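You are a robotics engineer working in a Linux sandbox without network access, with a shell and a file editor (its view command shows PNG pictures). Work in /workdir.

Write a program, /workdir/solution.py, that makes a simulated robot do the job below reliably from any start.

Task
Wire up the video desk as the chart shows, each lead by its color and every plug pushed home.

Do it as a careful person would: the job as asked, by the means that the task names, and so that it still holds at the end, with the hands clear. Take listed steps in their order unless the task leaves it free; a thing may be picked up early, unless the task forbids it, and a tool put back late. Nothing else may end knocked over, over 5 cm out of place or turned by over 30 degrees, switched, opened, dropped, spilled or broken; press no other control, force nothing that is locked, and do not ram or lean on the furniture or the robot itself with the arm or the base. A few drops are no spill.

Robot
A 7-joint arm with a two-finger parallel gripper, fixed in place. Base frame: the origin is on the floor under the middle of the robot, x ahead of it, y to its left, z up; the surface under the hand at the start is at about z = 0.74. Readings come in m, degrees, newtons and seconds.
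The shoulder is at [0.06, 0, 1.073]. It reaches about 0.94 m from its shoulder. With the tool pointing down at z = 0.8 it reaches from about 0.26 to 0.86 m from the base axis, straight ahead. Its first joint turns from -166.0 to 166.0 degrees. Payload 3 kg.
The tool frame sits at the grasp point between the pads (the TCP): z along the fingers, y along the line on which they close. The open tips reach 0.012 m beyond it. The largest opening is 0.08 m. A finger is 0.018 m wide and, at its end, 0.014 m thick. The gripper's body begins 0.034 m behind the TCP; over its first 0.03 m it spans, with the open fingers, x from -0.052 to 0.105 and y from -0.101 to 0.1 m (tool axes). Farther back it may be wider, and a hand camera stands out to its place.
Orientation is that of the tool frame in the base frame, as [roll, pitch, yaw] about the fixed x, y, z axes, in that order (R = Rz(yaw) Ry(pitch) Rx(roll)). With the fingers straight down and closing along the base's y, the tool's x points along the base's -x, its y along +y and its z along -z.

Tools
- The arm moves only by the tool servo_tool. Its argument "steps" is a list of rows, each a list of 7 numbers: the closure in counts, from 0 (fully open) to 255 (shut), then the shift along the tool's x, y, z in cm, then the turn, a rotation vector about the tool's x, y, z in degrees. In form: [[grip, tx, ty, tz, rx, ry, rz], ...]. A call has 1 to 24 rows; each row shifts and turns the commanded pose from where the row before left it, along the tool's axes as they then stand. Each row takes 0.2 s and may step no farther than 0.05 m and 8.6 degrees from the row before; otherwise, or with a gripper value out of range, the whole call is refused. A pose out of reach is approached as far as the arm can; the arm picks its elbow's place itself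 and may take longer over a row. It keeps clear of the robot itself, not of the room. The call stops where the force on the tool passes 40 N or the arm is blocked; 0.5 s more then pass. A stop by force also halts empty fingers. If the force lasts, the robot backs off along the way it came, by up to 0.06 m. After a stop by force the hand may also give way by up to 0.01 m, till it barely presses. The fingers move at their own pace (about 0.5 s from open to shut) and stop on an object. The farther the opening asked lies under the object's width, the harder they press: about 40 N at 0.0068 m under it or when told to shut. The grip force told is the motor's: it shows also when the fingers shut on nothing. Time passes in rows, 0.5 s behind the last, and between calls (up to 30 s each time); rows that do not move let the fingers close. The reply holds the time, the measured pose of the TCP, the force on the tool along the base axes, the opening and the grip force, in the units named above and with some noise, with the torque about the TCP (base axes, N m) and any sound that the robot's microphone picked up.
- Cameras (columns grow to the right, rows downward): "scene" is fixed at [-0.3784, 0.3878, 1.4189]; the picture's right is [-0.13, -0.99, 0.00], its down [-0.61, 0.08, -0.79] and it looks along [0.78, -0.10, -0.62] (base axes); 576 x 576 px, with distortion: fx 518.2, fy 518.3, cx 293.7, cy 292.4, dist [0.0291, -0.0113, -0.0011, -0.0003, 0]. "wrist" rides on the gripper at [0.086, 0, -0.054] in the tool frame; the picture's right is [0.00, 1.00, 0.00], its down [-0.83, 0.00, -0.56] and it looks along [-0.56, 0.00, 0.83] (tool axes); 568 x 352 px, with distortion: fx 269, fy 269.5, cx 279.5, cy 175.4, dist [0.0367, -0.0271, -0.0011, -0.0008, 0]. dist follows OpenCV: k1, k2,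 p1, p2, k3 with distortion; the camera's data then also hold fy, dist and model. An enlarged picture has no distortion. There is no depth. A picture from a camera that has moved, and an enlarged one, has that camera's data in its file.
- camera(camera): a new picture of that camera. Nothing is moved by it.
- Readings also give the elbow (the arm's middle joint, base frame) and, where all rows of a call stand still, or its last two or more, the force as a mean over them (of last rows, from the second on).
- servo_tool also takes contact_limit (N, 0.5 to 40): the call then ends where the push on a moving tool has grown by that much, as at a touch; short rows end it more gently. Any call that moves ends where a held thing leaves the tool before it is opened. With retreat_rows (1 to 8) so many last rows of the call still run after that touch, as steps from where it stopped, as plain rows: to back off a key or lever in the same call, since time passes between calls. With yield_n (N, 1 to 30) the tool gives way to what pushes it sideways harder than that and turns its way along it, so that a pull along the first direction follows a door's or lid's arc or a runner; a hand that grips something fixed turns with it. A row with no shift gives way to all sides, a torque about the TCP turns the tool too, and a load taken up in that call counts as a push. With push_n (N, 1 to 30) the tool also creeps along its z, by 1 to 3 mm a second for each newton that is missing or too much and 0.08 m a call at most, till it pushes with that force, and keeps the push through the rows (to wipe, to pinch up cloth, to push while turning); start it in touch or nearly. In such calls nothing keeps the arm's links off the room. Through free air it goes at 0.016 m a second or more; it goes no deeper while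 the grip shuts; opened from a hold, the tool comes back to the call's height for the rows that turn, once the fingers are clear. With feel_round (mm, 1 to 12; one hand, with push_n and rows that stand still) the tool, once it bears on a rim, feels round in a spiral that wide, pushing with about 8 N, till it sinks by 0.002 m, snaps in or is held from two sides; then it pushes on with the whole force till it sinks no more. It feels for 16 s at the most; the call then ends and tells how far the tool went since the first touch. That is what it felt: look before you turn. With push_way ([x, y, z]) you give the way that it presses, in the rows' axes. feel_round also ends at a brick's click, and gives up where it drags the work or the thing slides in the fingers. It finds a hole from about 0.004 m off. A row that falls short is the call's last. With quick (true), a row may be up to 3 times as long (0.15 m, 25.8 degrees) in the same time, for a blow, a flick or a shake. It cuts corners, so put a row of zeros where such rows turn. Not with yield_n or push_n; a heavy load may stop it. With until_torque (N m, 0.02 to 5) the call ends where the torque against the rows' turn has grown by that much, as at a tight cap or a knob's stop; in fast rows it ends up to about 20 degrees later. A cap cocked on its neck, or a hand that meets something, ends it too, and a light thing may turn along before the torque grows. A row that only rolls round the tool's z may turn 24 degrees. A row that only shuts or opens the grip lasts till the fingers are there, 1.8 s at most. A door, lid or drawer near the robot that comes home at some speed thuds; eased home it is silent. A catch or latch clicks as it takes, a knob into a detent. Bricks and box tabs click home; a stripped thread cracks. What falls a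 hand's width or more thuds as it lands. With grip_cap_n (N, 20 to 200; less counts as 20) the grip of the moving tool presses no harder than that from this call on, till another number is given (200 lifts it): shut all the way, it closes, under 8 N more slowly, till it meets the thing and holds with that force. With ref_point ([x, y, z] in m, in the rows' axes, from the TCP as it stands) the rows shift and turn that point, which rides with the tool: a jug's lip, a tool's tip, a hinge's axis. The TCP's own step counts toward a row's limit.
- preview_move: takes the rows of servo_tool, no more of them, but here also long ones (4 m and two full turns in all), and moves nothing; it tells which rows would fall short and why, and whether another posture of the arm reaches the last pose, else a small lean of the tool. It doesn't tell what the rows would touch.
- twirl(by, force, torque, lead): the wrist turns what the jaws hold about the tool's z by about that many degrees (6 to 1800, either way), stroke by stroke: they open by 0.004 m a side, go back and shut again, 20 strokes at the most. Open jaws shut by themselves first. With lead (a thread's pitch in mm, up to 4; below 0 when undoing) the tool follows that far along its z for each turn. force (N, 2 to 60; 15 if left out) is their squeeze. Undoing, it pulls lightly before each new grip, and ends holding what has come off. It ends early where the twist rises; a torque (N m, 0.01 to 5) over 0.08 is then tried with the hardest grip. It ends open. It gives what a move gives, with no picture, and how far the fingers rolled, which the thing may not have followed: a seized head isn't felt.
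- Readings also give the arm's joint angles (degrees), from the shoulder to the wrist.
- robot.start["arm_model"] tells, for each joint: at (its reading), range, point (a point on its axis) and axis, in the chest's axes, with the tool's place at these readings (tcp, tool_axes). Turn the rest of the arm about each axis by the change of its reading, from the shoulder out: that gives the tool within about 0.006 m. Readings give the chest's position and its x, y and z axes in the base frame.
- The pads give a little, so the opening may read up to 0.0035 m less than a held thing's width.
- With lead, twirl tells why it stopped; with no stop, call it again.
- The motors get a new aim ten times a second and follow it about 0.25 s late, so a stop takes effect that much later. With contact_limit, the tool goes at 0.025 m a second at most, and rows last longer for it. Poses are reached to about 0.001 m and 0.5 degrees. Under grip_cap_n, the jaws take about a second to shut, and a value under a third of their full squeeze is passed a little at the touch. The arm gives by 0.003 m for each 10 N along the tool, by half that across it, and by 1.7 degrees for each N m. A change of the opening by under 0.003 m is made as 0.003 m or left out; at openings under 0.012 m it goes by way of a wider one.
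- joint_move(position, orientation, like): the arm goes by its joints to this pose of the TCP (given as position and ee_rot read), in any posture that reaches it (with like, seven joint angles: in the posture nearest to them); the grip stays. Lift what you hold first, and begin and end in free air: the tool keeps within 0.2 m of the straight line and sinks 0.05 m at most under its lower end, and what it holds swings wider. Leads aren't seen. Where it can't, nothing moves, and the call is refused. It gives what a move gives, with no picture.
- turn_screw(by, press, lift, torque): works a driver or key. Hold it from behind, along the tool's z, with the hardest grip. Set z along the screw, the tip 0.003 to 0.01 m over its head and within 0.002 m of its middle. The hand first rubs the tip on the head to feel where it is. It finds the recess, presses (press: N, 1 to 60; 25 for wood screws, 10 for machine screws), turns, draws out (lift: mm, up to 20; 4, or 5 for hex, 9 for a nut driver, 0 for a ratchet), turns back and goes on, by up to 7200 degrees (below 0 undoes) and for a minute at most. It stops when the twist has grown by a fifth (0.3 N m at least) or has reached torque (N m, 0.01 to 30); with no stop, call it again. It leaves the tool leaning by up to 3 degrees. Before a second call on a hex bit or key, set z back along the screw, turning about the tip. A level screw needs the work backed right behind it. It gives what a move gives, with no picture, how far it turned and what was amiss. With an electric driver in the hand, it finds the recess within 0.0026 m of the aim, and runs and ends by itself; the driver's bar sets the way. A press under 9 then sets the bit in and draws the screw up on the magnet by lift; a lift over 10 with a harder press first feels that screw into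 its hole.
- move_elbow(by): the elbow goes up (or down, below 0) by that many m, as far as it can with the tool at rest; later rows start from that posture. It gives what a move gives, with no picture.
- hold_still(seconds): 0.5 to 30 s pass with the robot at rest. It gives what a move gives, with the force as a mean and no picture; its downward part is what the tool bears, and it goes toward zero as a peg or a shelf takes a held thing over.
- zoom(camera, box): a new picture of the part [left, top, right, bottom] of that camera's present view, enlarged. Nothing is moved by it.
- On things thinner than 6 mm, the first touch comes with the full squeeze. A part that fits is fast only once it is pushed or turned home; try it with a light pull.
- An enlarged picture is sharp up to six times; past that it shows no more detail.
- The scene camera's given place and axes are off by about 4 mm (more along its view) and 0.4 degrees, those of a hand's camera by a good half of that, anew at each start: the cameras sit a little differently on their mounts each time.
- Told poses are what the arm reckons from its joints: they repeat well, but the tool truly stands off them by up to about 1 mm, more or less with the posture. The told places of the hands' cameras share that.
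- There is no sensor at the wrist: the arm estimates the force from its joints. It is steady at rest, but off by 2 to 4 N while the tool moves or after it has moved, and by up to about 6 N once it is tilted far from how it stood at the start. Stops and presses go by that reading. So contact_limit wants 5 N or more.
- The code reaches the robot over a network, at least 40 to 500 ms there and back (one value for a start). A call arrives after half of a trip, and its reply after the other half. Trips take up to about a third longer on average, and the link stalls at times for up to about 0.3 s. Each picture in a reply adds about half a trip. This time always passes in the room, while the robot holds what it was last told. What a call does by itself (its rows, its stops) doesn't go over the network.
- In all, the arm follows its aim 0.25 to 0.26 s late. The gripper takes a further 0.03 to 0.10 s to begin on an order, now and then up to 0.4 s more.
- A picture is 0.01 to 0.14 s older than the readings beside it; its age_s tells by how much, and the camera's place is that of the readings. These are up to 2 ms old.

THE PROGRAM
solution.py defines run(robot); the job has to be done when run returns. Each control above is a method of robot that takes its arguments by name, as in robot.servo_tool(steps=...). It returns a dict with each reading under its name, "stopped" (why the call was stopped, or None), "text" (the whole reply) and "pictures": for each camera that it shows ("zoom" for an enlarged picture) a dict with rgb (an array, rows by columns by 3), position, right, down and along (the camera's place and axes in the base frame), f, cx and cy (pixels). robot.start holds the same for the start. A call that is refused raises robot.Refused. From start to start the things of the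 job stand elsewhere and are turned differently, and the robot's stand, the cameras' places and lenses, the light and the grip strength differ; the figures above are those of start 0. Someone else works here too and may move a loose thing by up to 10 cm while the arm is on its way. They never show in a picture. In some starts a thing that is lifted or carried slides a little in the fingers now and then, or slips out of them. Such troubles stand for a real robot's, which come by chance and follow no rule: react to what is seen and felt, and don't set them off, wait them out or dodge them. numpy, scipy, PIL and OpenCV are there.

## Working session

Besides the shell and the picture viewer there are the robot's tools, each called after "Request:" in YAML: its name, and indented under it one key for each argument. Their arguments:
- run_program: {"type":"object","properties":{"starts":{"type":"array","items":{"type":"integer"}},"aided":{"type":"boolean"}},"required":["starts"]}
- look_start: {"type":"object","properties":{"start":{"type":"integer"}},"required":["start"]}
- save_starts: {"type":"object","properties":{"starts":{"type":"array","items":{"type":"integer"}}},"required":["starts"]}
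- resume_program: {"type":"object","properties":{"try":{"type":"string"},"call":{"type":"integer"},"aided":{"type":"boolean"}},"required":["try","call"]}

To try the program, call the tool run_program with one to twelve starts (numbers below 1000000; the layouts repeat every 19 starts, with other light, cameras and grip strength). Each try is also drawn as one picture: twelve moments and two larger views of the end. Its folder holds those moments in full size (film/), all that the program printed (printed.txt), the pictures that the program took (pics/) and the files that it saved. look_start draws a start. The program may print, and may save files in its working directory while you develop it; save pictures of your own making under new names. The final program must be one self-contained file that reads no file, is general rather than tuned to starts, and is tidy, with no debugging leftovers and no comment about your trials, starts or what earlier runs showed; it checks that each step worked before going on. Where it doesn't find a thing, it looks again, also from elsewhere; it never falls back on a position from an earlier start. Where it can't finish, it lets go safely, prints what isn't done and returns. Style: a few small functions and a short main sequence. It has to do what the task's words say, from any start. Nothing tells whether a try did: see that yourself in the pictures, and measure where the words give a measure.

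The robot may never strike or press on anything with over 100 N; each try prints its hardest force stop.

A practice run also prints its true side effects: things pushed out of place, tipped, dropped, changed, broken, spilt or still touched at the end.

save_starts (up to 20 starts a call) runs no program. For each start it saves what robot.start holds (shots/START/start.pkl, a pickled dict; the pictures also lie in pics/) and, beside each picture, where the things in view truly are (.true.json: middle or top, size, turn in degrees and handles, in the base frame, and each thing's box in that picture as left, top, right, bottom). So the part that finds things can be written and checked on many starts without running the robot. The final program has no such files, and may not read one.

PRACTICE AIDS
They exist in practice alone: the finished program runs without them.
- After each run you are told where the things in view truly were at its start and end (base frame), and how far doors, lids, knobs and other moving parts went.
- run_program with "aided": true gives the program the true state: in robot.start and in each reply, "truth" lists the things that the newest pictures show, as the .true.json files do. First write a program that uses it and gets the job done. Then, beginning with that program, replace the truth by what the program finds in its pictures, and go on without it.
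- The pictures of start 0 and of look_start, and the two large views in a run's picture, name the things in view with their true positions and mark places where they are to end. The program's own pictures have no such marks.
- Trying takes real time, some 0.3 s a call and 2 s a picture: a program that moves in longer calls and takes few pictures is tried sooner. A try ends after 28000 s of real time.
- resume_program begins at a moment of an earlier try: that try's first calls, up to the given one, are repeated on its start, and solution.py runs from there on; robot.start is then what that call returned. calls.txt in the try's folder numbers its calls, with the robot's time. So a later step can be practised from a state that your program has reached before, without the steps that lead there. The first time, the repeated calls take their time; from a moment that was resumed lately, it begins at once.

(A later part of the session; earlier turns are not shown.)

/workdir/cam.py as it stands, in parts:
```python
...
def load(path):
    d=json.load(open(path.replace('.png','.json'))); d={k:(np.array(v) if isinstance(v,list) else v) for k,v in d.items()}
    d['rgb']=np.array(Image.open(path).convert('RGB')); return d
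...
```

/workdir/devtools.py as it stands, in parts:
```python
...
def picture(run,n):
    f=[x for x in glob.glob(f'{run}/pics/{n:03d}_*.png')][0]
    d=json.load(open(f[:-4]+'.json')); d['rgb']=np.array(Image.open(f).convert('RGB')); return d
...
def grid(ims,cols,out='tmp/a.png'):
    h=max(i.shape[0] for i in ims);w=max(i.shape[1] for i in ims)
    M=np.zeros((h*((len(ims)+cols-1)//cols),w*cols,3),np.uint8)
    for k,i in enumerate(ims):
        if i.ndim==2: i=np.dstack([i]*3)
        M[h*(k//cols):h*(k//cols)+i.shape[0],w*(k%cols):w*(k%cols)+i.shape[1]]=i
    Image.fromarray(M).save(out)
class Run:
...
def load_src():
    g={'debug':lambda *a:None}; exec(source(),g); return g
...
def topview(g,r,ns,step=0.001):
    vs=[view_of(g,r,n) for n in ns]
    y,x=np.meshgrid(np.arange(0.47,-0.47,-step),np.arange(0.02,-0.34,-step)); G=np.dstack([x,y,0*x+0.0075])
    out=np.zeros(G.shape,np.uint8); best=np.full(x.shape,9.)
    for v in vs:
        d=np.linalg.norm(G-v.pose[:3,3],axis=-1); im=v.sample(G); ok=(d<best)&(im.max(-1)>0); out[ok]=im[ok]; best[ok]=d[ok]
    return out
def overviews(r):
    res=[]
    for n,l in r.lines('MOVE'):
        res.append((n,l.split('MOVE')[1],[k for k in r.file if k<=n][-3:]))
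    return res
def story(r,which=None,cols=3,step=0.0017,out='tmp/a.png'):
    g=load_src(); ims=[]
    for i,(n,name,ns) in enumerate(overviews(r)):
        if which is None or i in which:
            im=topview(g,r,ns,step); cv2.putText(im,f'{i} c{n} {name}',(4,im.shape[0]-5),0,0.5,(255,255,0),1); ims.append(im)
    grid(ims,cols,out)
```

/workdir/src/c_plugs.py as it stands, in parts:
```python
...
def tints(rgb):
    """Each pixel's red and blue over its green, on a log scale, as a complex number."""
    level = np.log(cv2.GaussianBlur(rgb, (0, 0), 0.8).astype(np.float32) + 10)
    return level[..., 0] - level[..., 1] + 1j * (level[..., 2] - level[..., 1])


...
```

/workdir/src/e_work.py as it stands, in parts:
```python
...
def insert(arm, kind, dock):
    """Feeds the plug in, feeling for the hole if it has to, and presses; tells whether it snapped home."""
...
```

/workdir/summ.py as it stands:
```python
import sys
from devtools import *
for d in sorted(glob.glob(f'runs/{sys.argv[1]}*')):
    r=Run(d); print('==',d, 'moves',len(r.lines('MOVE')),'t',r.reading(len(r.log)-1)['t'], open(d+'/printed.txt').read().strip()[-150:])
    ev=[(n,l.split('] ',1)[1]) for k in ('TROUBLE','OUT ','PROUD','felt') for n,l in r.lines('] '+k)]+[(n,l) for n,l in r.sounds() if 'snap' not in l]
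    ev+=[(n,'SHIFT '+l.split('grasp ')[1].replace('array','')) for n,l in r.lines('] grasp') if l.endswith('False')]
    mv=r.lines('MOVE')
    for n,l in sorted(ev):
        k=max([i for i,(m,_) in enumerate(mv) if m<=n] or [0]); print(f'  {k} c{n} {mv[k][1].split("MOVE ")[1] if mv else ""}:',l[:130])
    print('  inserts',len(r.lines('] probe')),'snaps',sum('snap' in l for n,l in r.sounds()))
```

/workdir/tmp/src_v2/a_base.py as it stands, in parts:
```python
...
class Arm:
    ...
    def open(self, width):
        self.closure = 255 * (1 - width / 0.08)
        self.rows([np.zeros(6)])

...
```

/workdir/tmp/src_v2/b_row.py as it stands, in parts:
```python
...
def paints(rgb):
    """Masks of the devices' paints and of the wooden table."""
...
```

Request:
run_program:
  starts: [52,50]

```text
start 52: the program ran to its end; ended at 2201 s after 1558 calls; force stops 0; side effects: none; picture: runs/020_start52/film.png
truly, at the start (base frame, m): red lead middle [0.193, 0.464, 0.743]; red jack plug middle [0.268, 0.565, 0.747], turned -48.0 degrees; red jack plug middle [0.312, 0.516, 0.747], turned -48.0 degrees; yellow lead middle [0.226, 0.316, 0.743]; yellow video plug middle [0.244, 0.433, 0.747], turned -25.0 degrees; yellow video plug middle [0.304, 0.405, 0.747], turned -25.0 degrees; green lead middle [0.484, 0.227, 0.744]; green video plug middle [0.542, 0.331, 0.748], turned -44.0 degrees; green video plug middle [0.587, 0.283, 0.747], turned -46.0 degrees; blue lead middle [0.443, 0.258, 0.744]; blue video plug middle [0.425, 0.374, 0.747], turned -8.0 degrees; blue video plug middle [0.491, 0.366, 0.747], turned -7.0 degrees; white lead middle [0.557, 0.04, 0.743]; white jack plug middle [0.603, 0.16, 0.747], turned -36.0 degrees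; white jack plug middle [0.656, 0.121, 0.747], turned -36.0 degrees; orange lead middle [0.566, -0.07, 0.743]
truly, at the end (base frame, m): red lead middle [0.292, 0.454, 0.759]; red jack plug middle [0.292, 0.61, 0.776], turned -45.0 degrees; red jack plug middle [0.455, 0.448, 0.776], turned -45.0 degrees; yellow lead middle [0.337, 0.402, 0.756]; yellow video plug middle [0.345, 0.542, 0.776], turned -45.0 degrees; yellow video plug middle [0.48, 0.408, 0.776], turned -45.0 degrees; green lead middle [0.554, 0.11, 0.75]; green video plug middle [0.567, 0.233, 0.748], turned -2.0 degrees; green video plug middle [0.587, 0.204, 0.747], turned -11.0 degrees; blue lead middle [0.573, 0.211, 0.768]; blue video plug middle [0.545, 0.342, 0.776], turned -44.0 degrees; blue video plug middle [0.684, 0.203, 0.776], turned -46.0 degrees; white lead middle [0.607, 0.15, 0.756]; white jack plug middle [0.585, 0.317, 0.776], turned -44.0 degrees; white jack plug middle [0.756, 0.146, 0.776], turned -45.0 degrees; orange lead middle [0.63, 0.122, 0.758]
the arm was stopped: stopped in row 1: the force on the tool changed by as much as was asked; the commanded pose now lies on the row's line, as far along as the tool got
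Not plugged in: receiver CAM B, switcher IN 2

start 50: the program ran to its end; ended at 30 s after 17 calls; force stops 0; side effects: none; picture: runs/020_start50/film.png
truly, at the start (base frame, m): red lead middle [0.331, 0.175, 0.743]; red jack plug middle [0.415, 0.272, 0.747], turned -56.0 degrees; red jack plug middle [0.452, 0.217, 0.747], turned -56.0 degrees; yellow lead middle [0.41, 0.092, 0.743]; yellow video plug middle [0.518, 0.14, 0.747], turned -82.0 degrees; yellow video plug middle [0.527, 0.075, 0.747], turned -82.0 degrees; green lead middle [0.398, -0.046, 0.743]; green video plug middle [0.501, 0.012, 0.747], turned -77.0 degrees; green video plug middle [0.516, -0.052, 0.747], turned -77.0 degrees; blue lead middle [0.433, -0.166, 0.743]; blue video plug middle [0.551, -0.162, 0.747], turned -104.0 degrees; blue video plug middle [0.535, -0.226, 0.747], turned -104.0 degrees; white lead middle [0.424, -0.397, 0.743]; white jack plug middle [0.511, -0.303, 0.747], turned -57.0 degrees; white jack plug middle [0.546, -0.358, 0.747], turned -57.0 degrees; orange lead middle [0.41, -0.585, 0.743]
truly, at the end (base frame, m): red lead middle [0.331, 0.175, 0.743]; red jack plug middle [0.415, 0.272, 0.747], turned -56.0 degrees; red jack plug middle [0.452, 0.217, 0.747], turned -56.0 degrees; yellow lead middle [0.41, 0.092, 0.743]; yellow video plug middle [0.518, 0.14, 0.747], turned -82.0 degrees; yellow video plug middle [0.527, 0.075, 0.747], turned -82.0 degrees; green lead middle [0.398, -0.046, 0.743]; green video plug middle [0.501, 0.012, 0.747], turned -77.0 degrees; green video plug middle [0.516, -0.052, 0.747], turned -77.0 degrees; blue lead middle [0.433, -0.166, 0.743]; blue video plug middle [0.551, -0.162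, 0.747], turned -104.0 degrees; blue video plug middle [0.535, -0.226, 0.747], turned -104.0 degrees; white lead middle [0.424, -0.397, 0.743]; white jack plug middle [0.511, -0.303, 0.747], turned -57.0 degrees; white jack plug middle [0.546, -0.358, 0.747], turned -57.0 degrees; orange lead middle [0.41, -0.585, 0.743]
the devices were not found
Not plugged in: mic preamp OUT, switcher MIC, receiver CAM A, switcher IN 1, receiver CAM B, switcher IN 2, switcher OUT, monitor IN, switcher L, sound deck L, switcher R, sound deck R
```

```bash
cd /workdir; python3 summ.py 020; ls runs/020_start50/pics; cat devtools.py
```

```text
== runs/020_start50 moves 0 t 30.2 itcher MIC, receiver CAM A, switcher IN 1, receiver CAM B, switcher IN 2, switcher OUT, monitor IN, switcher L, sound deck L, switcher R, sound deck R
  inserts 0 snaps 0
== runs/020_start52 moves 60 t 2200.7 ged by as much as was asked; the commanded pose now lies on the row's line, as far along as the tool got
Not plugged in: receiver CAM B, switcher IN 2
  1 c68 switcher MIC: SHIFT 0.0 [-0.004  0.     0.008] [-180.   14. -180.] 0.027 [-0.04  0.04] 1 False
  2 c88 switcher MIC: SHIFT 0.0 [-0.004 -0.     0.008] [-180.   14. -180.] 0.027 [-0.01  0.03] 1 False
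  4 c136 switcher MIC: SHIFT 0.66 [-0.015  0.     0.008] [180.  14. 180.] 0.027 [-0.03  0.01] 1 False
  5 c156 switcher MIC: SHIFT 0.45 [-0.004 -0.     0.008] [-180.   14. -180.] 0.027 [-0.02  0.02] 1 False
  7 c203 switcher R: SHIFT 1.16 [-0.047 -0.001  0.006] [-180.    6. -176.] 0.019 [-0.1  -0.04] 1 False
  7 c214 switcher R: heard: thud
  8 c223 switcher IN 2: SHIFT 0.44 [-0.015  0.     0.008] [180.  14. 180.] 0.033 [-0.04 -0.07] 1 False
  12 c332 receiver CAM B: SHIFT 0.88 [-0.013  0.     0.008] [180.  18. 180.] 0.028 [-0.08 -0.05] 1 False
  17 c461 none: TROUBLE no plug can be taken
  19 c511 none: TROUBLE no plug can be taken
  22 c563 none: TROUBLE no plug can be taken
  24 c613 none: TROUBLE no plug can be taken
  26 c663 none: TROUBLE no plug can be taken
  28 c715 receiver CAM B: SHIFT 12.89 [-0.033  0.008  0.006] [180.   6. 106.] 0.024 [-0.04 -0.1 ] 1 False
  28 c719 receiver CAM B: TROUBLE the fingers met something
  31 c771 none: TROUBLE no plug can be taken
  33 c823 switcher IN 2: SHIFT 13.46 [-0.031  0.003  0.006] [180.   6. 128.] 0.024 [-0.04 -0.1 ] 1 False
  33 c827 switcher IN 2: TROUBLE the fingers met something
  35 c879 switcher IN 2: SHIFT 29.31 [-0.042  0.     0.006] [180.   6. 160.] 0.029 [-0.   -0.09] 1 False
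  35 c883 switcher IN 2: TROUBLE the fingers met something
  37 c935 switcher IN 2: SHIFT 30.57 [-0.032  0.     0.006] [180.   6. 160.] 0.029 [-0.08  0.1 ] 1 False
  37 c939 switcher IN 2: TROUBLE the fingers met something
  39 c991 switcher IN 2: SHIFT 19.26 [-0.008 -0.001  0.008] [-180.   14. -160.] 0.043 [-0.03 -0.1 ] 1 False
  39 c996 switcher IN 2: TROUBLE the fingers met something
  41 c1048 switcher IN 2: SHIFT 30.2 [-0.032  0.001  0.006] [180.   6. 152.] 0.029 [-0.08  0.1 ] 1 False
  41 c1052 switcher IN 2: TROUBLE the fingers met something
  43 c1102 none: TROUBLE no plug can be taken
  45 c1154 receiver CAM B: SHIFT 26.4 [-0.032  0.001  0.006] [180.   6. 156.] 0.029 [-0.01 -0.09] 1 False
  45 c1158 receiver CAM B: TROUBLE the fingers met something
  47 c1210 switcher IN 2: SHIFT 31.89 [-0.032  0.001  0.006] [180.   6. 156.] 0.029 [-0.09  0.1 ] 1 False
  47 c1214 switcher IN 2: TROUBLE the fingers met something
  49 c1266 switcher IN 2: SHIFT 19.1 [-0.008 -0.001  0.008] [-180.   14. -160.] 0.043 [-0.03 -0.1 ] 1 False
  49 c1271 switcher IN 2: TROUBLE the fingers met something
  51 c1323 switcher IN 2: SHIFT 32.04 [-0.032  0.001  0.006] [180.   6. 152.] 0.029 [-0.09  0.1 ] 1 False
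  51 c1328 switcher IN 2: TROUBLE the fingers met something
  53 c1380 switcher IN 2: SHIFT 34.35 [-0.032  0.001  0.006] [180.   6. 152.] 0.029 [-0.09  0.1 ] 1 False
  53 c1384 switcher IN 2: TROUBLE the fingers met something
  55 c1436 switcher IN 2: SHIFT 37.14 [-0.032  0.001  0.006] [180.   6. 156.] 0.029 [-0.1  0.1] 1 False
  55 c1440 switcher IN 2: TROUBLE the fingers met something
  57 c1492 switcher IN 2: SHIFT 19.81 [-0.004 -0.     0.008] [-180.   14. -170.] 0.038 [-0.01 -0.1 ] 1 False
  57 c1496 switcher IN 2: TROUBLE the fingers met something
  59 c1548 switcher IN 2: SHIFT 12.8 [-0.062 -0.001  0.006] [-180.    6. -156.] 0.029 [-0.09 -0.  ] 1 False
  59 c1556 switcher IN 2: TROUBLE the arm was stopped: stopped in row 1: the force on the tool changed by as much as was ask
  inserts 10 snaps 10
000_scene.json
000_scene.png
000_wrist.json
000_wrist.png
001_scene.json
001_scene.png
003_wrist.json
003_wrist.png
006_scene.json
006_scene.png
008_wrist.json
008_wrist.png
011_scene.json
011_scene.png
013_wrist.json
013_wrist.png
016_scene.json
016_scene.png
018_wrist.json
018_wrist.png
import pickle,glob,json,os,sys
from PIL import Image
import numpy as np, cv2
def source(upto='z'):
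    return ''.join(open(f).read() for f in sorted(glob.glob('src/[a-z]_*.py')) if os.path.basename(f)[0]<=upto)
def debug(*a): print(*a)
def picture(run,n):
    f=[x for x in glob.glob(f'{run}/pics/{n:03d}_*.png')][0]
    d=json.load(open(f[:-4]+'.json')); d['rgb']=np.array(Image.open(f).convert('RGB')); return d
def numbers(run): return sorted(int(os.path.basename(f).split('_')[0]) for f in glob.glob(f'{run}/pics/*.png'))
def grid(ims,cols,out='tmp/a.png'):
    h=max(i.shape[0] for i in ims);w=max(i.shape[1] for i in ims)
    M=np.zeros((h*((len(ims)+cols-1)//cols),w*cols,3),np.uint8)
    for k,i in enumerate(ims):
        if i.ndim==2: i=np.dstack([i]*3)
        M[h*(k//cols):h*(k//cols)+i.shape[0],w*(k%cols):w*(k%cols)+i.shape[1]]=i
    Image.fromarray(M).save(out)
class Run:
    def __init__(s,run):
        s.dir=glob.glob(f'runs/{run}*')[0] if not os.path.isdir(run) else run
        s.log=pickle.load(open(s.dir+'/log.pkl','rb'))
        files=[f for f in sorted(glob.glob(s.dir+'/pics/*.png'),key=lambda f:int(os.path.basename(f).split('_')[0])) if not os.path.basename(f).startswith('000')]
        calls=[i for i,e in enumerate(s.log) if i and e[3]]
        s.file=dict(zip(calls,files)) if len(calls)==len(files) else print('mismatch',len(calls),len(files))
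        s.text=open(s.dir+'/debug.txt').read().splitlines()
        for l in s.text:
            if '] desk ' in l:
                s.deskv=[float(v) for v in l.split('] desk ')[1].split()]
    def rgb(s,n): return np.array(Image.open(s.file[n]).convert('RGB'))
    def pic(s,n):
        d=dict(list(s.log[n][3].values())[0]); d['rgb']=s.rgb(n); return d
    def reading(s,n):
        while 'position' not in s.log[n][2]: n-=1
        return s.log[n][2]
    def lines(s,key): return [(int(l[1:].split()[0]),l) for l in s.text if l.startswith('[') and key in l]
    def sounds(s): return [(i,l) for i,e in enumerate(s.log) for l in e[2].get('text','').splitlines() if l.startswith('heard')]
    def show(s,ns,cols=4,scale=0.7,out='tmp/a.png'):
        ims=[]
        for n in ns:
            im=cv2.resize(s.rgb(n),None,fx=scale,fy=scale,interpolation=cv2.INTER_AREA); cv2.putText(im,str(n),(4,16),0,0.55,(255,255,0),1); ims.append(im)
        grid(ims,cols,out)
def load_src():
    g={'debug':lambda *a:None}; exec(source(),g); return g
def arm_of(g,r,n):
    class R: start=r.log[0][2]
    arm=g['Arm'](R); arm.desk=g['frame'](r.deskv[:3],r.deskv[3]); arm.reading=r.reading(n)
    if len(r.deskv)>4: arm.mount=g['nudge'](r.deskv[4:10])
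    if len(r.deskv)>10: arm.offsets=np.array(r.deskv[10:17])
    return arm
def view_of(g,r,n):
    arm=arm_of(g,r,n); v=arm.place(g['View'](r.pic(n),arm.reading['joint angles']))
    v.hand=arm.pose; gap=arm.reading['opening']/2
    v.fingers=[g['apply'](v.hand,g['box_corners']((-0.011,0.011),(s*(gap-0.002),s*(gap+0.03)),(-0.03,0.015))) for s in (-1,1)]
    return v
def topview(g,r,ns,step=0.001):
    vs=[view_of(g,r,n) for n in ns]
    y,x=np.meshgrid(np.arange(0.47,-0.47,-step),np.arange(0.02,-0.34,-step)); G=np.dstack([x,y,0*x+0.0075])
    out=np.zeros(G.shape,np.uint8); best=np.full(x.shape,9.)
    for v in vs:
        d=np.linalg.norm(G-v.pose[:3,3],axis=-1); im=v.sample(G); ok=(d<best)&(im.max(-1)>0); out[ok]=im[ok]; best[ok]=d[ok]
    return out
def overviews(r):
    res=[]
    for n,l in r.lines('MOVE'):
        res.append((n,l.split('MOVE')[1],[k for k in r.file if k<=n][-3:]))
    return res
def story(r,which=None,cols=3,step=0.0017,out='tmp/a.png'):
    g=load_src(); ims=[]
    for i,(n,name,ns) in enumerate(overviews(r)):
        if which is None or i in which:
            im=topview(g,r,ns,step); cv2.putText(im,f'{i} c{n} {name}',(4,im.shape[0]-5),0,0.5,(255,255,0),1); ims.append(im)
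    grid(ims,cols,out)
```

View /workdir/runs/020_start50/film.png

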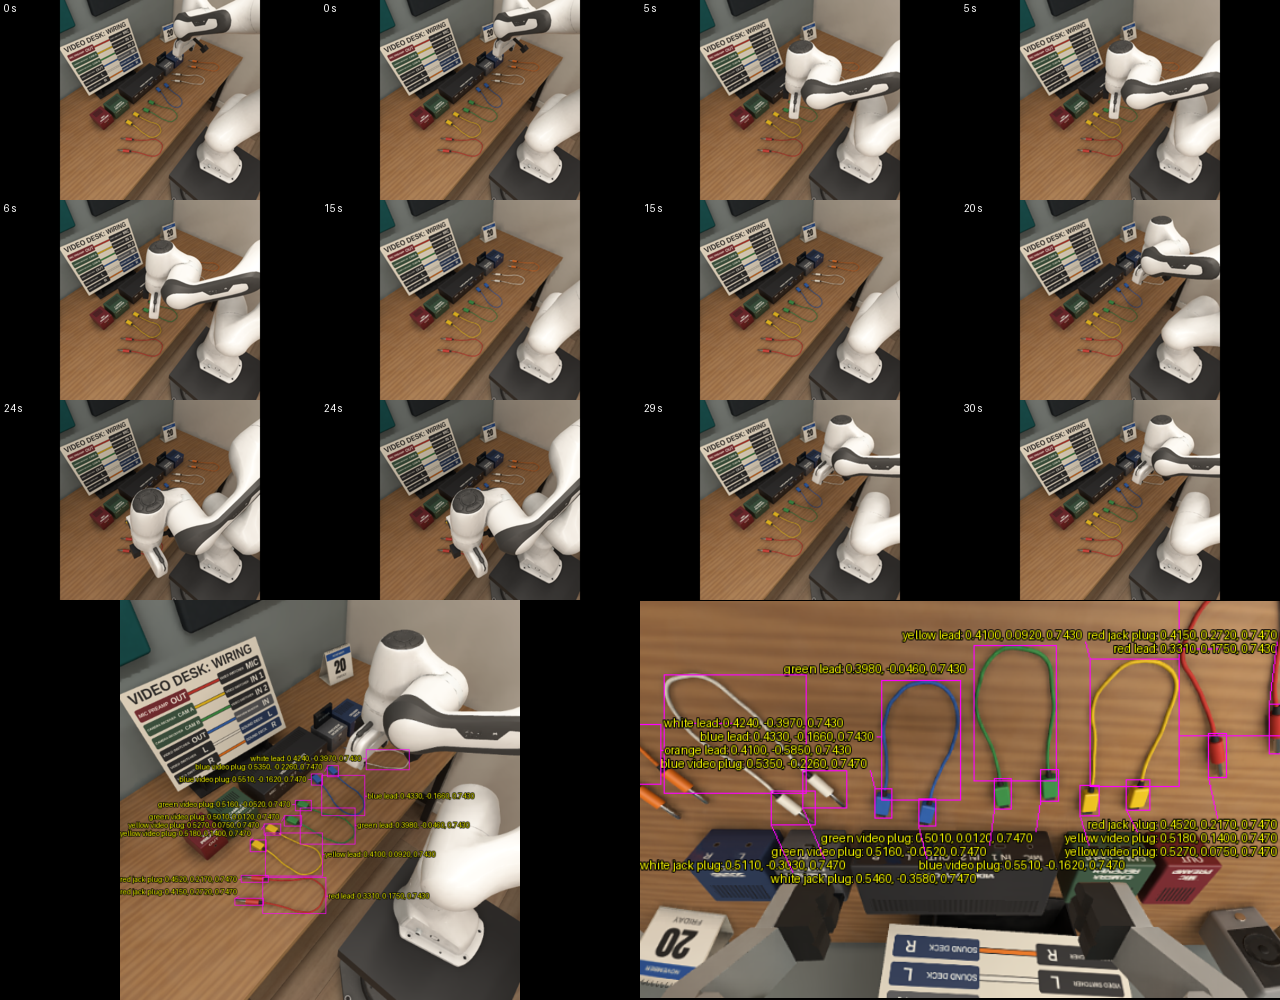

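```bash
cd /workdir; cat > tmp/t20.py <<'E'
import sys; sys.path.insert(0,'.')
from devtools import *
g=load_src(); np.set_printoptions(suppress=True,precision=3,linewidth=160); globals().update({k:v for k,v in g.items() if not k.startswith('__') and k!='debug'})
d='runs/020_start50'
ims=[]
for n in (3,18):
    p=picture(d,n); m=paints(p['rgb']); 
    o=np.zeros_like(p['rgb'])
    for k,c in dict(wood=(150,100,50),black=(60,60,60),grey=(200,200,200),maroon=(255,0,0),green=(0,255,0),navy=(0,0,255)).items(): o[m[k]]=c
    ims+=[p['rgb'],o]
grid(ims,2)
E
python3 tmp/t20.py; ls shots | head -30; ls runs | wc -l
```

```text
0
1
10
11
12
13
14
15
16
17
18
2
3
4
5
6
7
8
9
42
```

View /workdir/tmp/a.png

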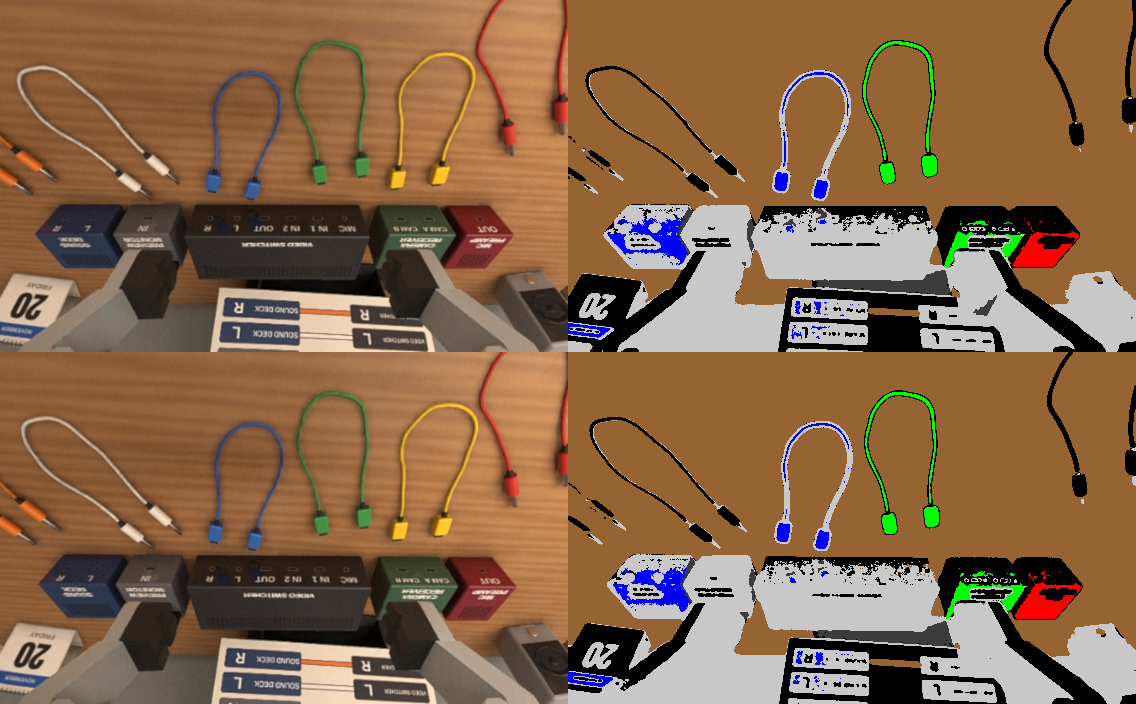

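Request:
save_starts:
  starts: [1000,1001,1002,1003,1004,1005,1006,1007,1008,1009,1010,1011,1012,1013,1014,1015,1016,1017,1018,1019]

```text
shots/1000: start.pkl, pics/000_scene.true.json, pics/000_wrist.true.json
shots/1001: start.pkl, pics/000_scene.true.json, pics/000_wrist.true.json
shots/1002: start.pkl, pics/000_scene.true.json, pics/000_wrist.true.json
shots/1003: start.pkl, pics/000_scene.true.json, pics/000_wrist.true.json
shots/1004: start.pkl, pics/000_scene.true.json, pics/000_wrist.true.json
shots/1005: start.pkl, pics/000_scene.true.json, pics/000_wrist.true.json
shots/1006: start.pkl, pics/000_scene.true.json, pics/000_wrist.true.json
shots/1007: start.pkl, pics/000_scene.true.json, pics/000_wrist.true.json
shots/1008: start.pkl, pics/000_scene.true.json, pics/000_wrist.true.json
shots/1009: start.pkl, pics/000_scene.true.json, pics/000_wrist.true.json
shots/1010: start.pkl, pics/000_scene.true.json, pics/000_wrist.true.json
shots/1011: start.pkl, pics/000_scene.true.json, pics/000_wrist.true.json
shots/1012: start.pkl, pics/000_scene.true.json, pics/000_wrist.true.json
shots/1013: start.pkl, pics/000_scene.true.json, pics/000_wrist.true.json
shots/1014: start.pkl, pics/000_scene.true.json, pics/000_wrist.true.json
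shots/1015: start.pkl, pics/000_scene.true.json, pics/000_wrist.true.json
shots/1016: start.pkl, pics/000_scene.true.json, pics/000_wrist.true.json
shots/1017: start.pkl, pics/000_scene.true.json, pics/000_wrist.true.json
shots/1018: start.pkl, pics/000_scene.true.json, pics/000_wrist.true.json
shots/1019: start.pkl, pics/000_scene.true.json, pics/000_wrist.true.json
```

Request:
save_starts:
  starts: [1020,1021,1022,1023,1024,1025,1026,1027,1028,1029,1030,1031,1032,1033,1034,1035,1036,1037,1038,1039]

```text
shots/1020: start.pkl, pics/000_scene.true.json, pics/000_wrist.true.json
shots/1021: start.pkl, pics/000_scene.true.json, pics/000_wrist.true.json
shots/1022: start.pkl, pics/000_scene.true.json, pics/000_wrist.true.json
shots/1023: start.pkl, pics/000_scene.true.json, pics/000_wrist.true.json
shots/1024: start.pkl, pics/000_scene.true.json, pics/000_wrist.true.json
shots/1025: start.pkl, pics/000_scene.true.json, pics/000_wrist.true.json
shots/1026: start.pkl, pics/000_scene.true.json, pics/000_wrist.true.json
shots/1027: start.pkl, pics/000_scene.true.json, pics/000_wrist.true.json
shots/1028: start.pkl, pics/000_scene.true.json, pics/000_wrist.true.json
shots/1029: start.pkl, pics/000_scene.true.json, pics/000_wrist.true.json
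shots/1030: start.pkl, pics/000_scene.true.json, pics/000_wrist.true.json
shots/1031: start.pkl, pics/000_scene.true.json, pics/000_wrist.true.json
shots/1032: start.pkl, pics/000_scene.true.json, pics/000_wrist.true.json
shots/1033: start.pkl, pics/000_scene.true.json, pics/000_wrist.true.json
shots/1034: start.pkl, pics/000_scene.true.json, pics/000_wrist.true.json
shots/1035: start.pkl, pics/000_scene.true.json, pics/000_wrist.true.json
shots/1036: start.pkl, pics/000_scene.true.json, pics/000_wrist.true.json
shots/1037: start.pkl, pics/000_scene.true.json, pics/000_wrist.true.json
shots/1038: start.pkl, pics/000_scene.true.json, pics/000_wrist.true.json
shots/1039: start.pkl, pics/000_scene.true.json, pics/000_wrist.true.json
```

Request:
save_starts:
  starts: [1040,1041,1042,1043,1044,1045,1046,1047,1048,1049,1050,1051,1052,1053,1054,1055,1056,1057,1058,50]

```text
shots/1040: start.pkl, pics/000_scene.true.json, pics/000_wrist.true.json
shots/1041: start.pkl, pics/000_scene.true.json, pics/000_wrist.true.json
shots/1042: start.pkl, pics/000_scene.true.json, pics/000_wrist.true.json
shots/1043: start.pkl, pics/000_scene.true.json, pics/000_wrist.true.json
shots/1044: start.pkl, pics/000_scene.true.json, pics/000_wrist.true.json
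shots/1045: start.pkl, pics/000_scene.true.json, pics/000_wrist.true.json
shots/1046: start.pkl, pics/000_scene.true.json, pics/000_wrist.true.json
shots/1047: start.pkl, pics/000_scene.true.json, pics/000_wrist.true.json
shots/1048: start.pkl, pics/000_scene.true.json, pics/000_wrist.true.json
shots/1049: start.pkl, pics/000_scene.true.json, pics/000_wrist.true.json
shots/1050: start.pkl, pics/000_scene.true.json, pics/000_wrist.true.json
shots/1051: start.pkl, pics/000_scene.true.json, pics/000_wrist.true.json
shots/1052: start.pkl, pics/000_scene.true.json, pics/000_wrist.true.json
shots/1053: start.pkl, pics/000_scene.true.json, pics/000_wrist.true.json
shots/1054: start.pkl, pics/000_scene.true.json, pics/000_wrist.true.json
shots/1055: start.pkl, pics/000_scene.true.json, pics/000_wrist.true.json
shots/1056: start.pkl, pics/000_scene.true.json, pics/000_wrist.true.json
shots/1057: start.pkl, pics/000_scene.true.json, pics/000_wrist.true.json
shots/1058: start.pkl, pics/000_scene.true.json, pics/000_wrist.true.json
shots/50: start.pkl, pics/000_scene.true.json, pics/000_wrist.true.json
```

```bash
cd /workdir; cat > tmp/t21.py <<'E'
import sys; sys.path.insert(0,'.')
from devtools import *
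g=load_src(); np.set_printoptions(suppress=True,precision=3,linewidth=160); globals().update({k:v for k,v in g.items() if not k.startswith('__') and k!='debug'})
rows=[]
for d in sorted(glob.glob('shots/*'),key=lambda d:int(d.split('/')[1])):
    s=pickle.load(open(d+'/start.pkl','rb')); out=[int(d.split('/')[1])]
    for cam in ('wrist','scene'):
        rgb=np.ascontiguousarray(s['pictures'][cam]['rgb']); t=tints(rgb); L=rgb.mean(-1)
        m=(t.real>0.15)&(t.real<0.7)&(t.imag<-0.15)&(L>40)
        out+=[np.median(t.real[m]),np.median(t.imag[m]),np.median(L[m]),m.mean()]
    rows.append(out)
R=np.array(rows); np.save('tmp/casts.npy',R)
print(np.percentile(R[:,1:],[0,5,50,95,100],axis=0))
for k in (1,2,3): 
    o=np.argsort(R[:,k]); print(k,R[o[:4]][:,[0,1,2,3]].tolist().__repr__()[:0], [ (int(r[0]),round(r[1],2),round(r[2],2),int(r[3])) for r in R[np.r_[o[:4],o[-4:]]]])
print(R[R[:,0]==50])
E
python3 tmp/t21.py | sed 's/np.float64//g'
```

```text
[[  0.19   -0.418  77.667   0.356   0.206  -0.405  77.333   0.264]
 [  0.228  -0.379  82.2     0.41    0.23   -0.392  86.7     0.275]
 [  0.278  -0.317  99.667   0.519   0.272  -0.328 100.667   0.353]
 [  0.34   -0.254 126.833   0.639   0.323  -0.277 117.133   0.445]
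 [  0.367  -0.223 147.667   0.676   0.353  -0.227 130.      0.481]]
1  [(1020, (0.19), (-0.22), 147), (1001, (0.21), (-0.24), 135), (5, (0.21), (-0.28), 95), (1000, (0.22), (-0.3), 126), (1037, (0.34), (-0.36), 100), (1041, (0.35), (-0.37), 99), (1033, (0.36), (-0.38), 82), (50, (0.37), (-0.42), 109)]
2  [(50, (0.37), (-0.42), 109), (1023, (0.32), (-0.38), 106), (15, (0.32), (-0.38), 115), (1033, (0.36), (-0.38), 82), (2, (0.24), (-0.25), 98), (1029, (0.25), (-0.25), 119), (1001, (0.21), (-0.24), 135), (1020, (0.19), (-0.22), 147)]
3  [(1052, (0.29), (-0.34), 77), (1044, (0.3), (-0.37), 78), (1053, (0.24), (-0.28), 80), (1050, (0.25), (-0.3), 81), (1034, (0.28), (-0.34), 128), (1057, (0.26), (-0.27), 128), (1001, (0.21), (-0.24), 135), (1020, (0.19), (-0.22), 147)]
[[ 50.      0.367  -0.418 109.333   0.603   0.322  -0.401  92.667   0.415]]
```

```bash
cd /workdir; python3 - <<'E'
from devtools import *
r=Run('020_start52'); story(r,range(0,18),cols=3,step=0.0019)
E
```

```text
(no output)
```

View /workdir/tmp/a.png

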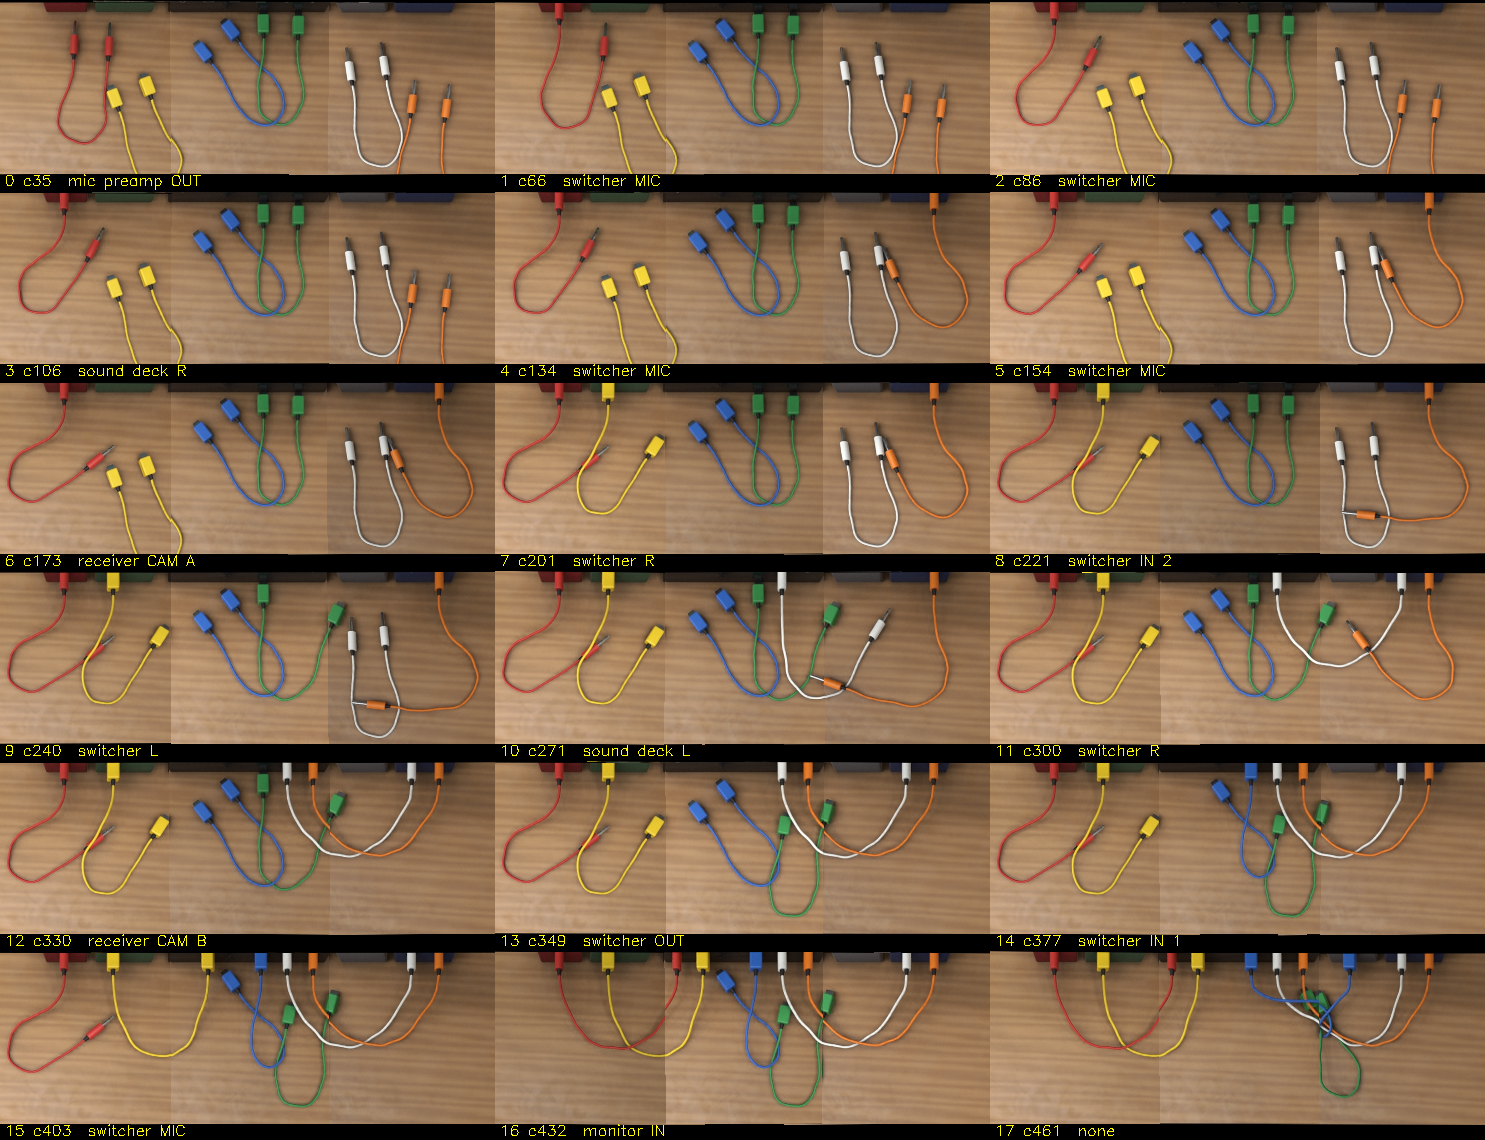

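```bash
cd /workdir; python3 - <<'E'
from devtools import *
r=Run('020_start52'); g=load_src()
ov=overviews(r)
ims=[]
for i in (0,16,17,59):
    im=topview(g,r,ov[i][2],0.0005); ims.append(im[:,640:1400])
grid(ims,2)
E
grep -n "option\|MOVE" runs/020_start52/debug.txt | sed -n 1,75p | cut -c1-130
```

```text
4:[35 45.1]   option mic preamp OUT [-0.064  0.33 ] 0 0.0 0.0 True 2 0.0
5:[35 45.1]   option switcher MIC [-0.067  0.264] 0 0.0 0.0 True 2 11.29
6:[35 45.1]   option switcher IN 1 [-0.143  0.191] 16 0.0 0.0 True 2 14.84
7:[35 45.1]   option receiver CAM B [-0.026 -0.03 ] 0 0.48 3.2 True 2 6.55
8:[35 45.1]   option switcher IN 2 [-0.027 -0.096] 0 0.48 2.3 True 2 12.76
9:[35 45.1]   option switcher OUT [-0.078  0.084] 40 0.02 0.0 True 2 10.02
10:[35 45.1]   option monitor IN [-0.036  0.033] 32 0.97 7.4 True 2 16.63
11:[35 45.1]   option switcher L [-0.114 -0.194] 8 0.0 0.0 True 2 11.94
12:[35 45.1]   option sound deck L [-0.104 -0.259] 8 0.0 0.0 True 2 5.0
13:[35 45.1]   option switcher R [-0.176 -0.312] -8 0.0 0.0 True 2 12.04
14:[35 45.1]   option sound deck R [-0.184 -0.377] -8 0.0 0.0 True 2 2.54
15:[35 45.1]   option switcher MIC [-0.067  0.264] 0 1.5 0.0 [-0.06  0.03] 1 9.93
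16:[35 45.1]   option switcher MIC [-0.067  0.264] 0 0.0 0.0 [-0.07  0.03] 1 8.47
17:[35 45.1]   option switcher MIC [-0.067  0.264] 0 0.0 0.0 [-0.07  0.03] 4 8.65
18:[35 45.1]   option switcher MIC [-0.067  0.264] 0 1.03 0.0 [-0.05  0.03] 1 19.61
19:[35 45.1]   option switcher MIC [-0.067  0.264] 0 1.12 0.0 [-0.05  0.03] 1 19.73
20:[35 45.1]   option switcher MIC [-0.067  0.264] 0 1.76 0.0 [-0.05  0.05] 1 20.36
21:[35 45.1]   option switcher MIC [-0.067  0.264] 0 8.99 0.0 [-0.05  0.05] 1 24.78
22:[35 45.1]   option switcher MIC [-0.067  0.264] 0 21.74 0.0 [-0.05  0.04] 1 32.25
23:[35 45.1]   option switcher MIC [-0.067  0.264] 0 17.52 0.0 [-0.05  0.02] 1 29.51
24:[35 45.1]   option switcher MIC [-0.067  0.264] 0 7.55 0.0 [-0.05  0.01] 1 23.4
25:[35 45.1]   option switcher MIC [-0.067  0.264] 0 1.93 0.0 [-0.05  0.01] 1 20.04
26:[35 45.1]   option switcher MIC [-0.067  0.264] 0 1.75 0.0 [-0.05  0.01] 1 19.94
27:[35 45.1]   option switcher MIC [-0.067  0.264] 0 1.84 0.0 [-0.04  0.01] 1 21.26
28:[35 45.1]   option receiver CAM A [-0.166  0.253] 16 1.61 0.0 [-0.07 -0.02] 1 5.2
29:[35 45.1]   option receiver CAM A [-0.166  0.253] 16 4.8 0.0 [-0.07 -0.02] 1 7.16
30:[35 45.1]   option receiver CAM A [-0.166  0.253] 16 1.65 0.0 [-0.07 -0.03] 1 5.23
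31:[35 45.1]   option receiver CAM A [-0.166  0.253] 16 1.12 0.0 [-0.07 -0.03] 1 4.91
32:[35 45.1]   option receiver CAM A [-0.166  0.253] 16 1.21 0.0 [-0.07 -0.03] 1 4.97
33:[35 45.1]   option receiver CAM A [-0.166  0.253] 16 1.3 0.0 [-0.06 -0.03] 1 5.06
34:[35 45.1]   option receiver CAM A [-0.166  0.253] 16 1.39 0.0 [-0.04 -0.07] 1 6.45
35:[35 45.1]   option switcher IN 1 [-0.143  0.191] 16 1.5 0.0 [-0.08 -0.03] 1 10.08
36:[35 45.1]   option switcher IN 1 [-0.143  0.191] 16 0.0 0.0 [-0.08 -0.03] 1 9.14
37:[35 45.1]   option switcher IN 1 [-0.143  0.191] 16 0.0 0.0 [-0.08 -0.03] 4 9.32
38:[35 45.1]   option switcher IN 1 [-0.143  0.191] 16 1.03 0.0 [-0.08 -0.02] 1 9.78
39:[35 45.1]   option switcher IN 1 [-0.143  0.191] 16 1.12 0.0 [-0.08 -0.02] 1 9.84
40:[35 45.1]   option switcher IN 1 [-0.143  0.191] 16 1.21 0.0 [-0.08 -0.02] 1 9.91
41:[35 45.1]   option switcher IN 1 [-0.143  0.191] 16 1.3 0.0 [-0.08 -0.02] 1 10.0
42:[35 45.1]   option switcher IN 1 [-0.143  0.191] 16 1.39 0.0 [-0.07 -0.05] 1 10.19
43:[35 45.1]   option switcher IN 1 [-0.143  0.191] 16 1.52 0.0 [-0.05 -0.09] 1 10.46
44:[35 45.1]   option switcher IN 1 [-0.143  0.191] 16 1.72 0.0 [-0.04 -0.1 ] 1 11.31
45:[35 45.1]   option receiver CAM B [-0.026 -0.03 ] 0 1.5 3.2 [-0.04 -0.02] 1 18.27
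46:[35 45.1]   option receiver CAM B [-0.026 -0.03 ] 0 0.48 3.2 [-0.04 -0.02] 1 17.5
47:[35 45.1]   option receiver CAM B [-0.026 -0.03 ] 0 0.48 3.2 [-0.1   0.03] 4 13.83
48:[35 45.1]   option receiver CAM B [-0.026 -0.03 ] 0 7.02 3.2 [-0.1   0.02] 1 21.05
49:[35 45.1]   option switcher IN 2 [-0.027 -0.096] 0 1.5 2.3 [-0.04 -0.07] 1 8.53
50:[35 45.1]   option switcher IN 2 [-0.027 -0.096] 0 0.48 2.3 [-0.04 -0.07] 1 7.67
51:[35 45.1]   option switcher IN 2 [-0.027 -0.096] 0 0.48 2.3 [-0.04 -0.07] 4 9.11
52:[35 45.1]   option switcher IN 2 [-0.027 -0.096] 0 1.03 2.3 [-0.1   0.01] 1 10.66
53:[35 45.1]   option switcher IN 2 [-0.027 -0.096] 0 1.12 2.3 [-0.1  -0.01] 1 11.47
54:[35 45.1]   option switcher IN 2 [-0.027 -0.096] 0 1.21 2.3 [-0.1  -0.01] 1 11.53
55:[35 45.1]   option switcher IN 2 [-0.027 -0.096] 0 1.3 2.3 [-0.1  -0.01] 1 10.53
56:[35 45.1]   option switcher IN 2 [-0.027 -0.096] 0 1.39 2.3 [-0.1  -0.01] 1 10.58
57:[35 45.1]   option switcher IN 2 [-0.027 -0.096] 0 1.48 2.3 [-0.1  -0.01] 1 10.64
58:[35 45.1]   option switcher IN 2 [-0.027 -0.096] 0 1.57 2.3 [-0.1  -0.01] 1 10.69
59:[35 45.1]   option switcher IN 2 [-0.027 -0.096] 0 1.66 2.3 [-0.1   0.02] 1 11.95
60:[35 45.1]   option switcher OUT [-0.078  0.084] 40 1.53 0.0 [-0.07 -0.01] 1 11.32
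61:[35 45.1]   option switcher OUT [-0.078  0.084] 40 0.02 0.0 [-0.07  0.01] 1 10.29
62:[35 45.1]   option switcher OUT [-0.078  0.084] 40 0.02 0.0 [-0.07  0.01] 4 10.46
63:[35 45.1]   option switcher OUT [-0.078  0.084] 40 1.06 0.0 [-0.05 -0.05] 1 11.55
64:[35 45.1]   option switcher OUT [-0.078  0.084] 40 1.18 0.0 [-0.07 -0.04] 1 11.07
65:[35 45.1]   option switcher OUT [-0.078  0.084] 40 1.32 0.0 [-0.07 -0.04] 1 11.15
66:[35 45.1]   option switcher OUT [-0.078  0.084] 40 1.44 0.0 [-0.07 -0.04] 1 11.21
67:[35 45.1]   option switcher OUT [-0.078  0.084] 40 1.62 0.0 [-0.07 -0.04] 1 11.27
68:[35 45.1]   option switcher OUT [-0.078  0.084] 40 1.64 0.0 [-0.07 -0.04] 1 11.28
69:[35 45.1]   option switcher OUT [-0.078  0.084] 40 1.65 0.0 [-0.07 -0.04] 1 11.29
70:[35 45.1]   option switcher OUT [-0.078  0.084] 40 1.75 0.0 [-0.07 -0.04] 1 11.35
71:[35 45.1]   option switcher OUT [-0.078  0.084] 40 2.62 0.0 [-0.05 -0.03] 1 12.95
72:[35 45.1]   option monitor IN [-0.036  0.033] 32 1.99 7.4 [-0.03 -0.01] 1 19.87
73:[35 45.1]   option monitor IN [-0.036  0.033] 32 0.97 7.4 [-0.09 -0.02] 1 16.9
74:[35 45.1]   option monitor IN [-0.036  0.033] 32 0.97 7.4 [-0.1  -0.09] 4 13.37
75:[35 45.1]   option monitor IN [-0.036  0.033] 32 1.85 7.4 [-0.03 -0.02] 1 19.45
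76:[35 45.1]   option monitor IN [-0.036  0.033] 32 1.45 7.4 [-0.05 -0.  ] 1 19.44
77:[35 45.1]   option monitor IN [-0.036  0.033] 32 2.22 7.4 [-0.1 -0.1] 1 12.83
78:[35 45.1]   option monitor IN [-0.036  0.033] 32 8.38 7.4 [-0.1 -0.1] 1 16.41
```

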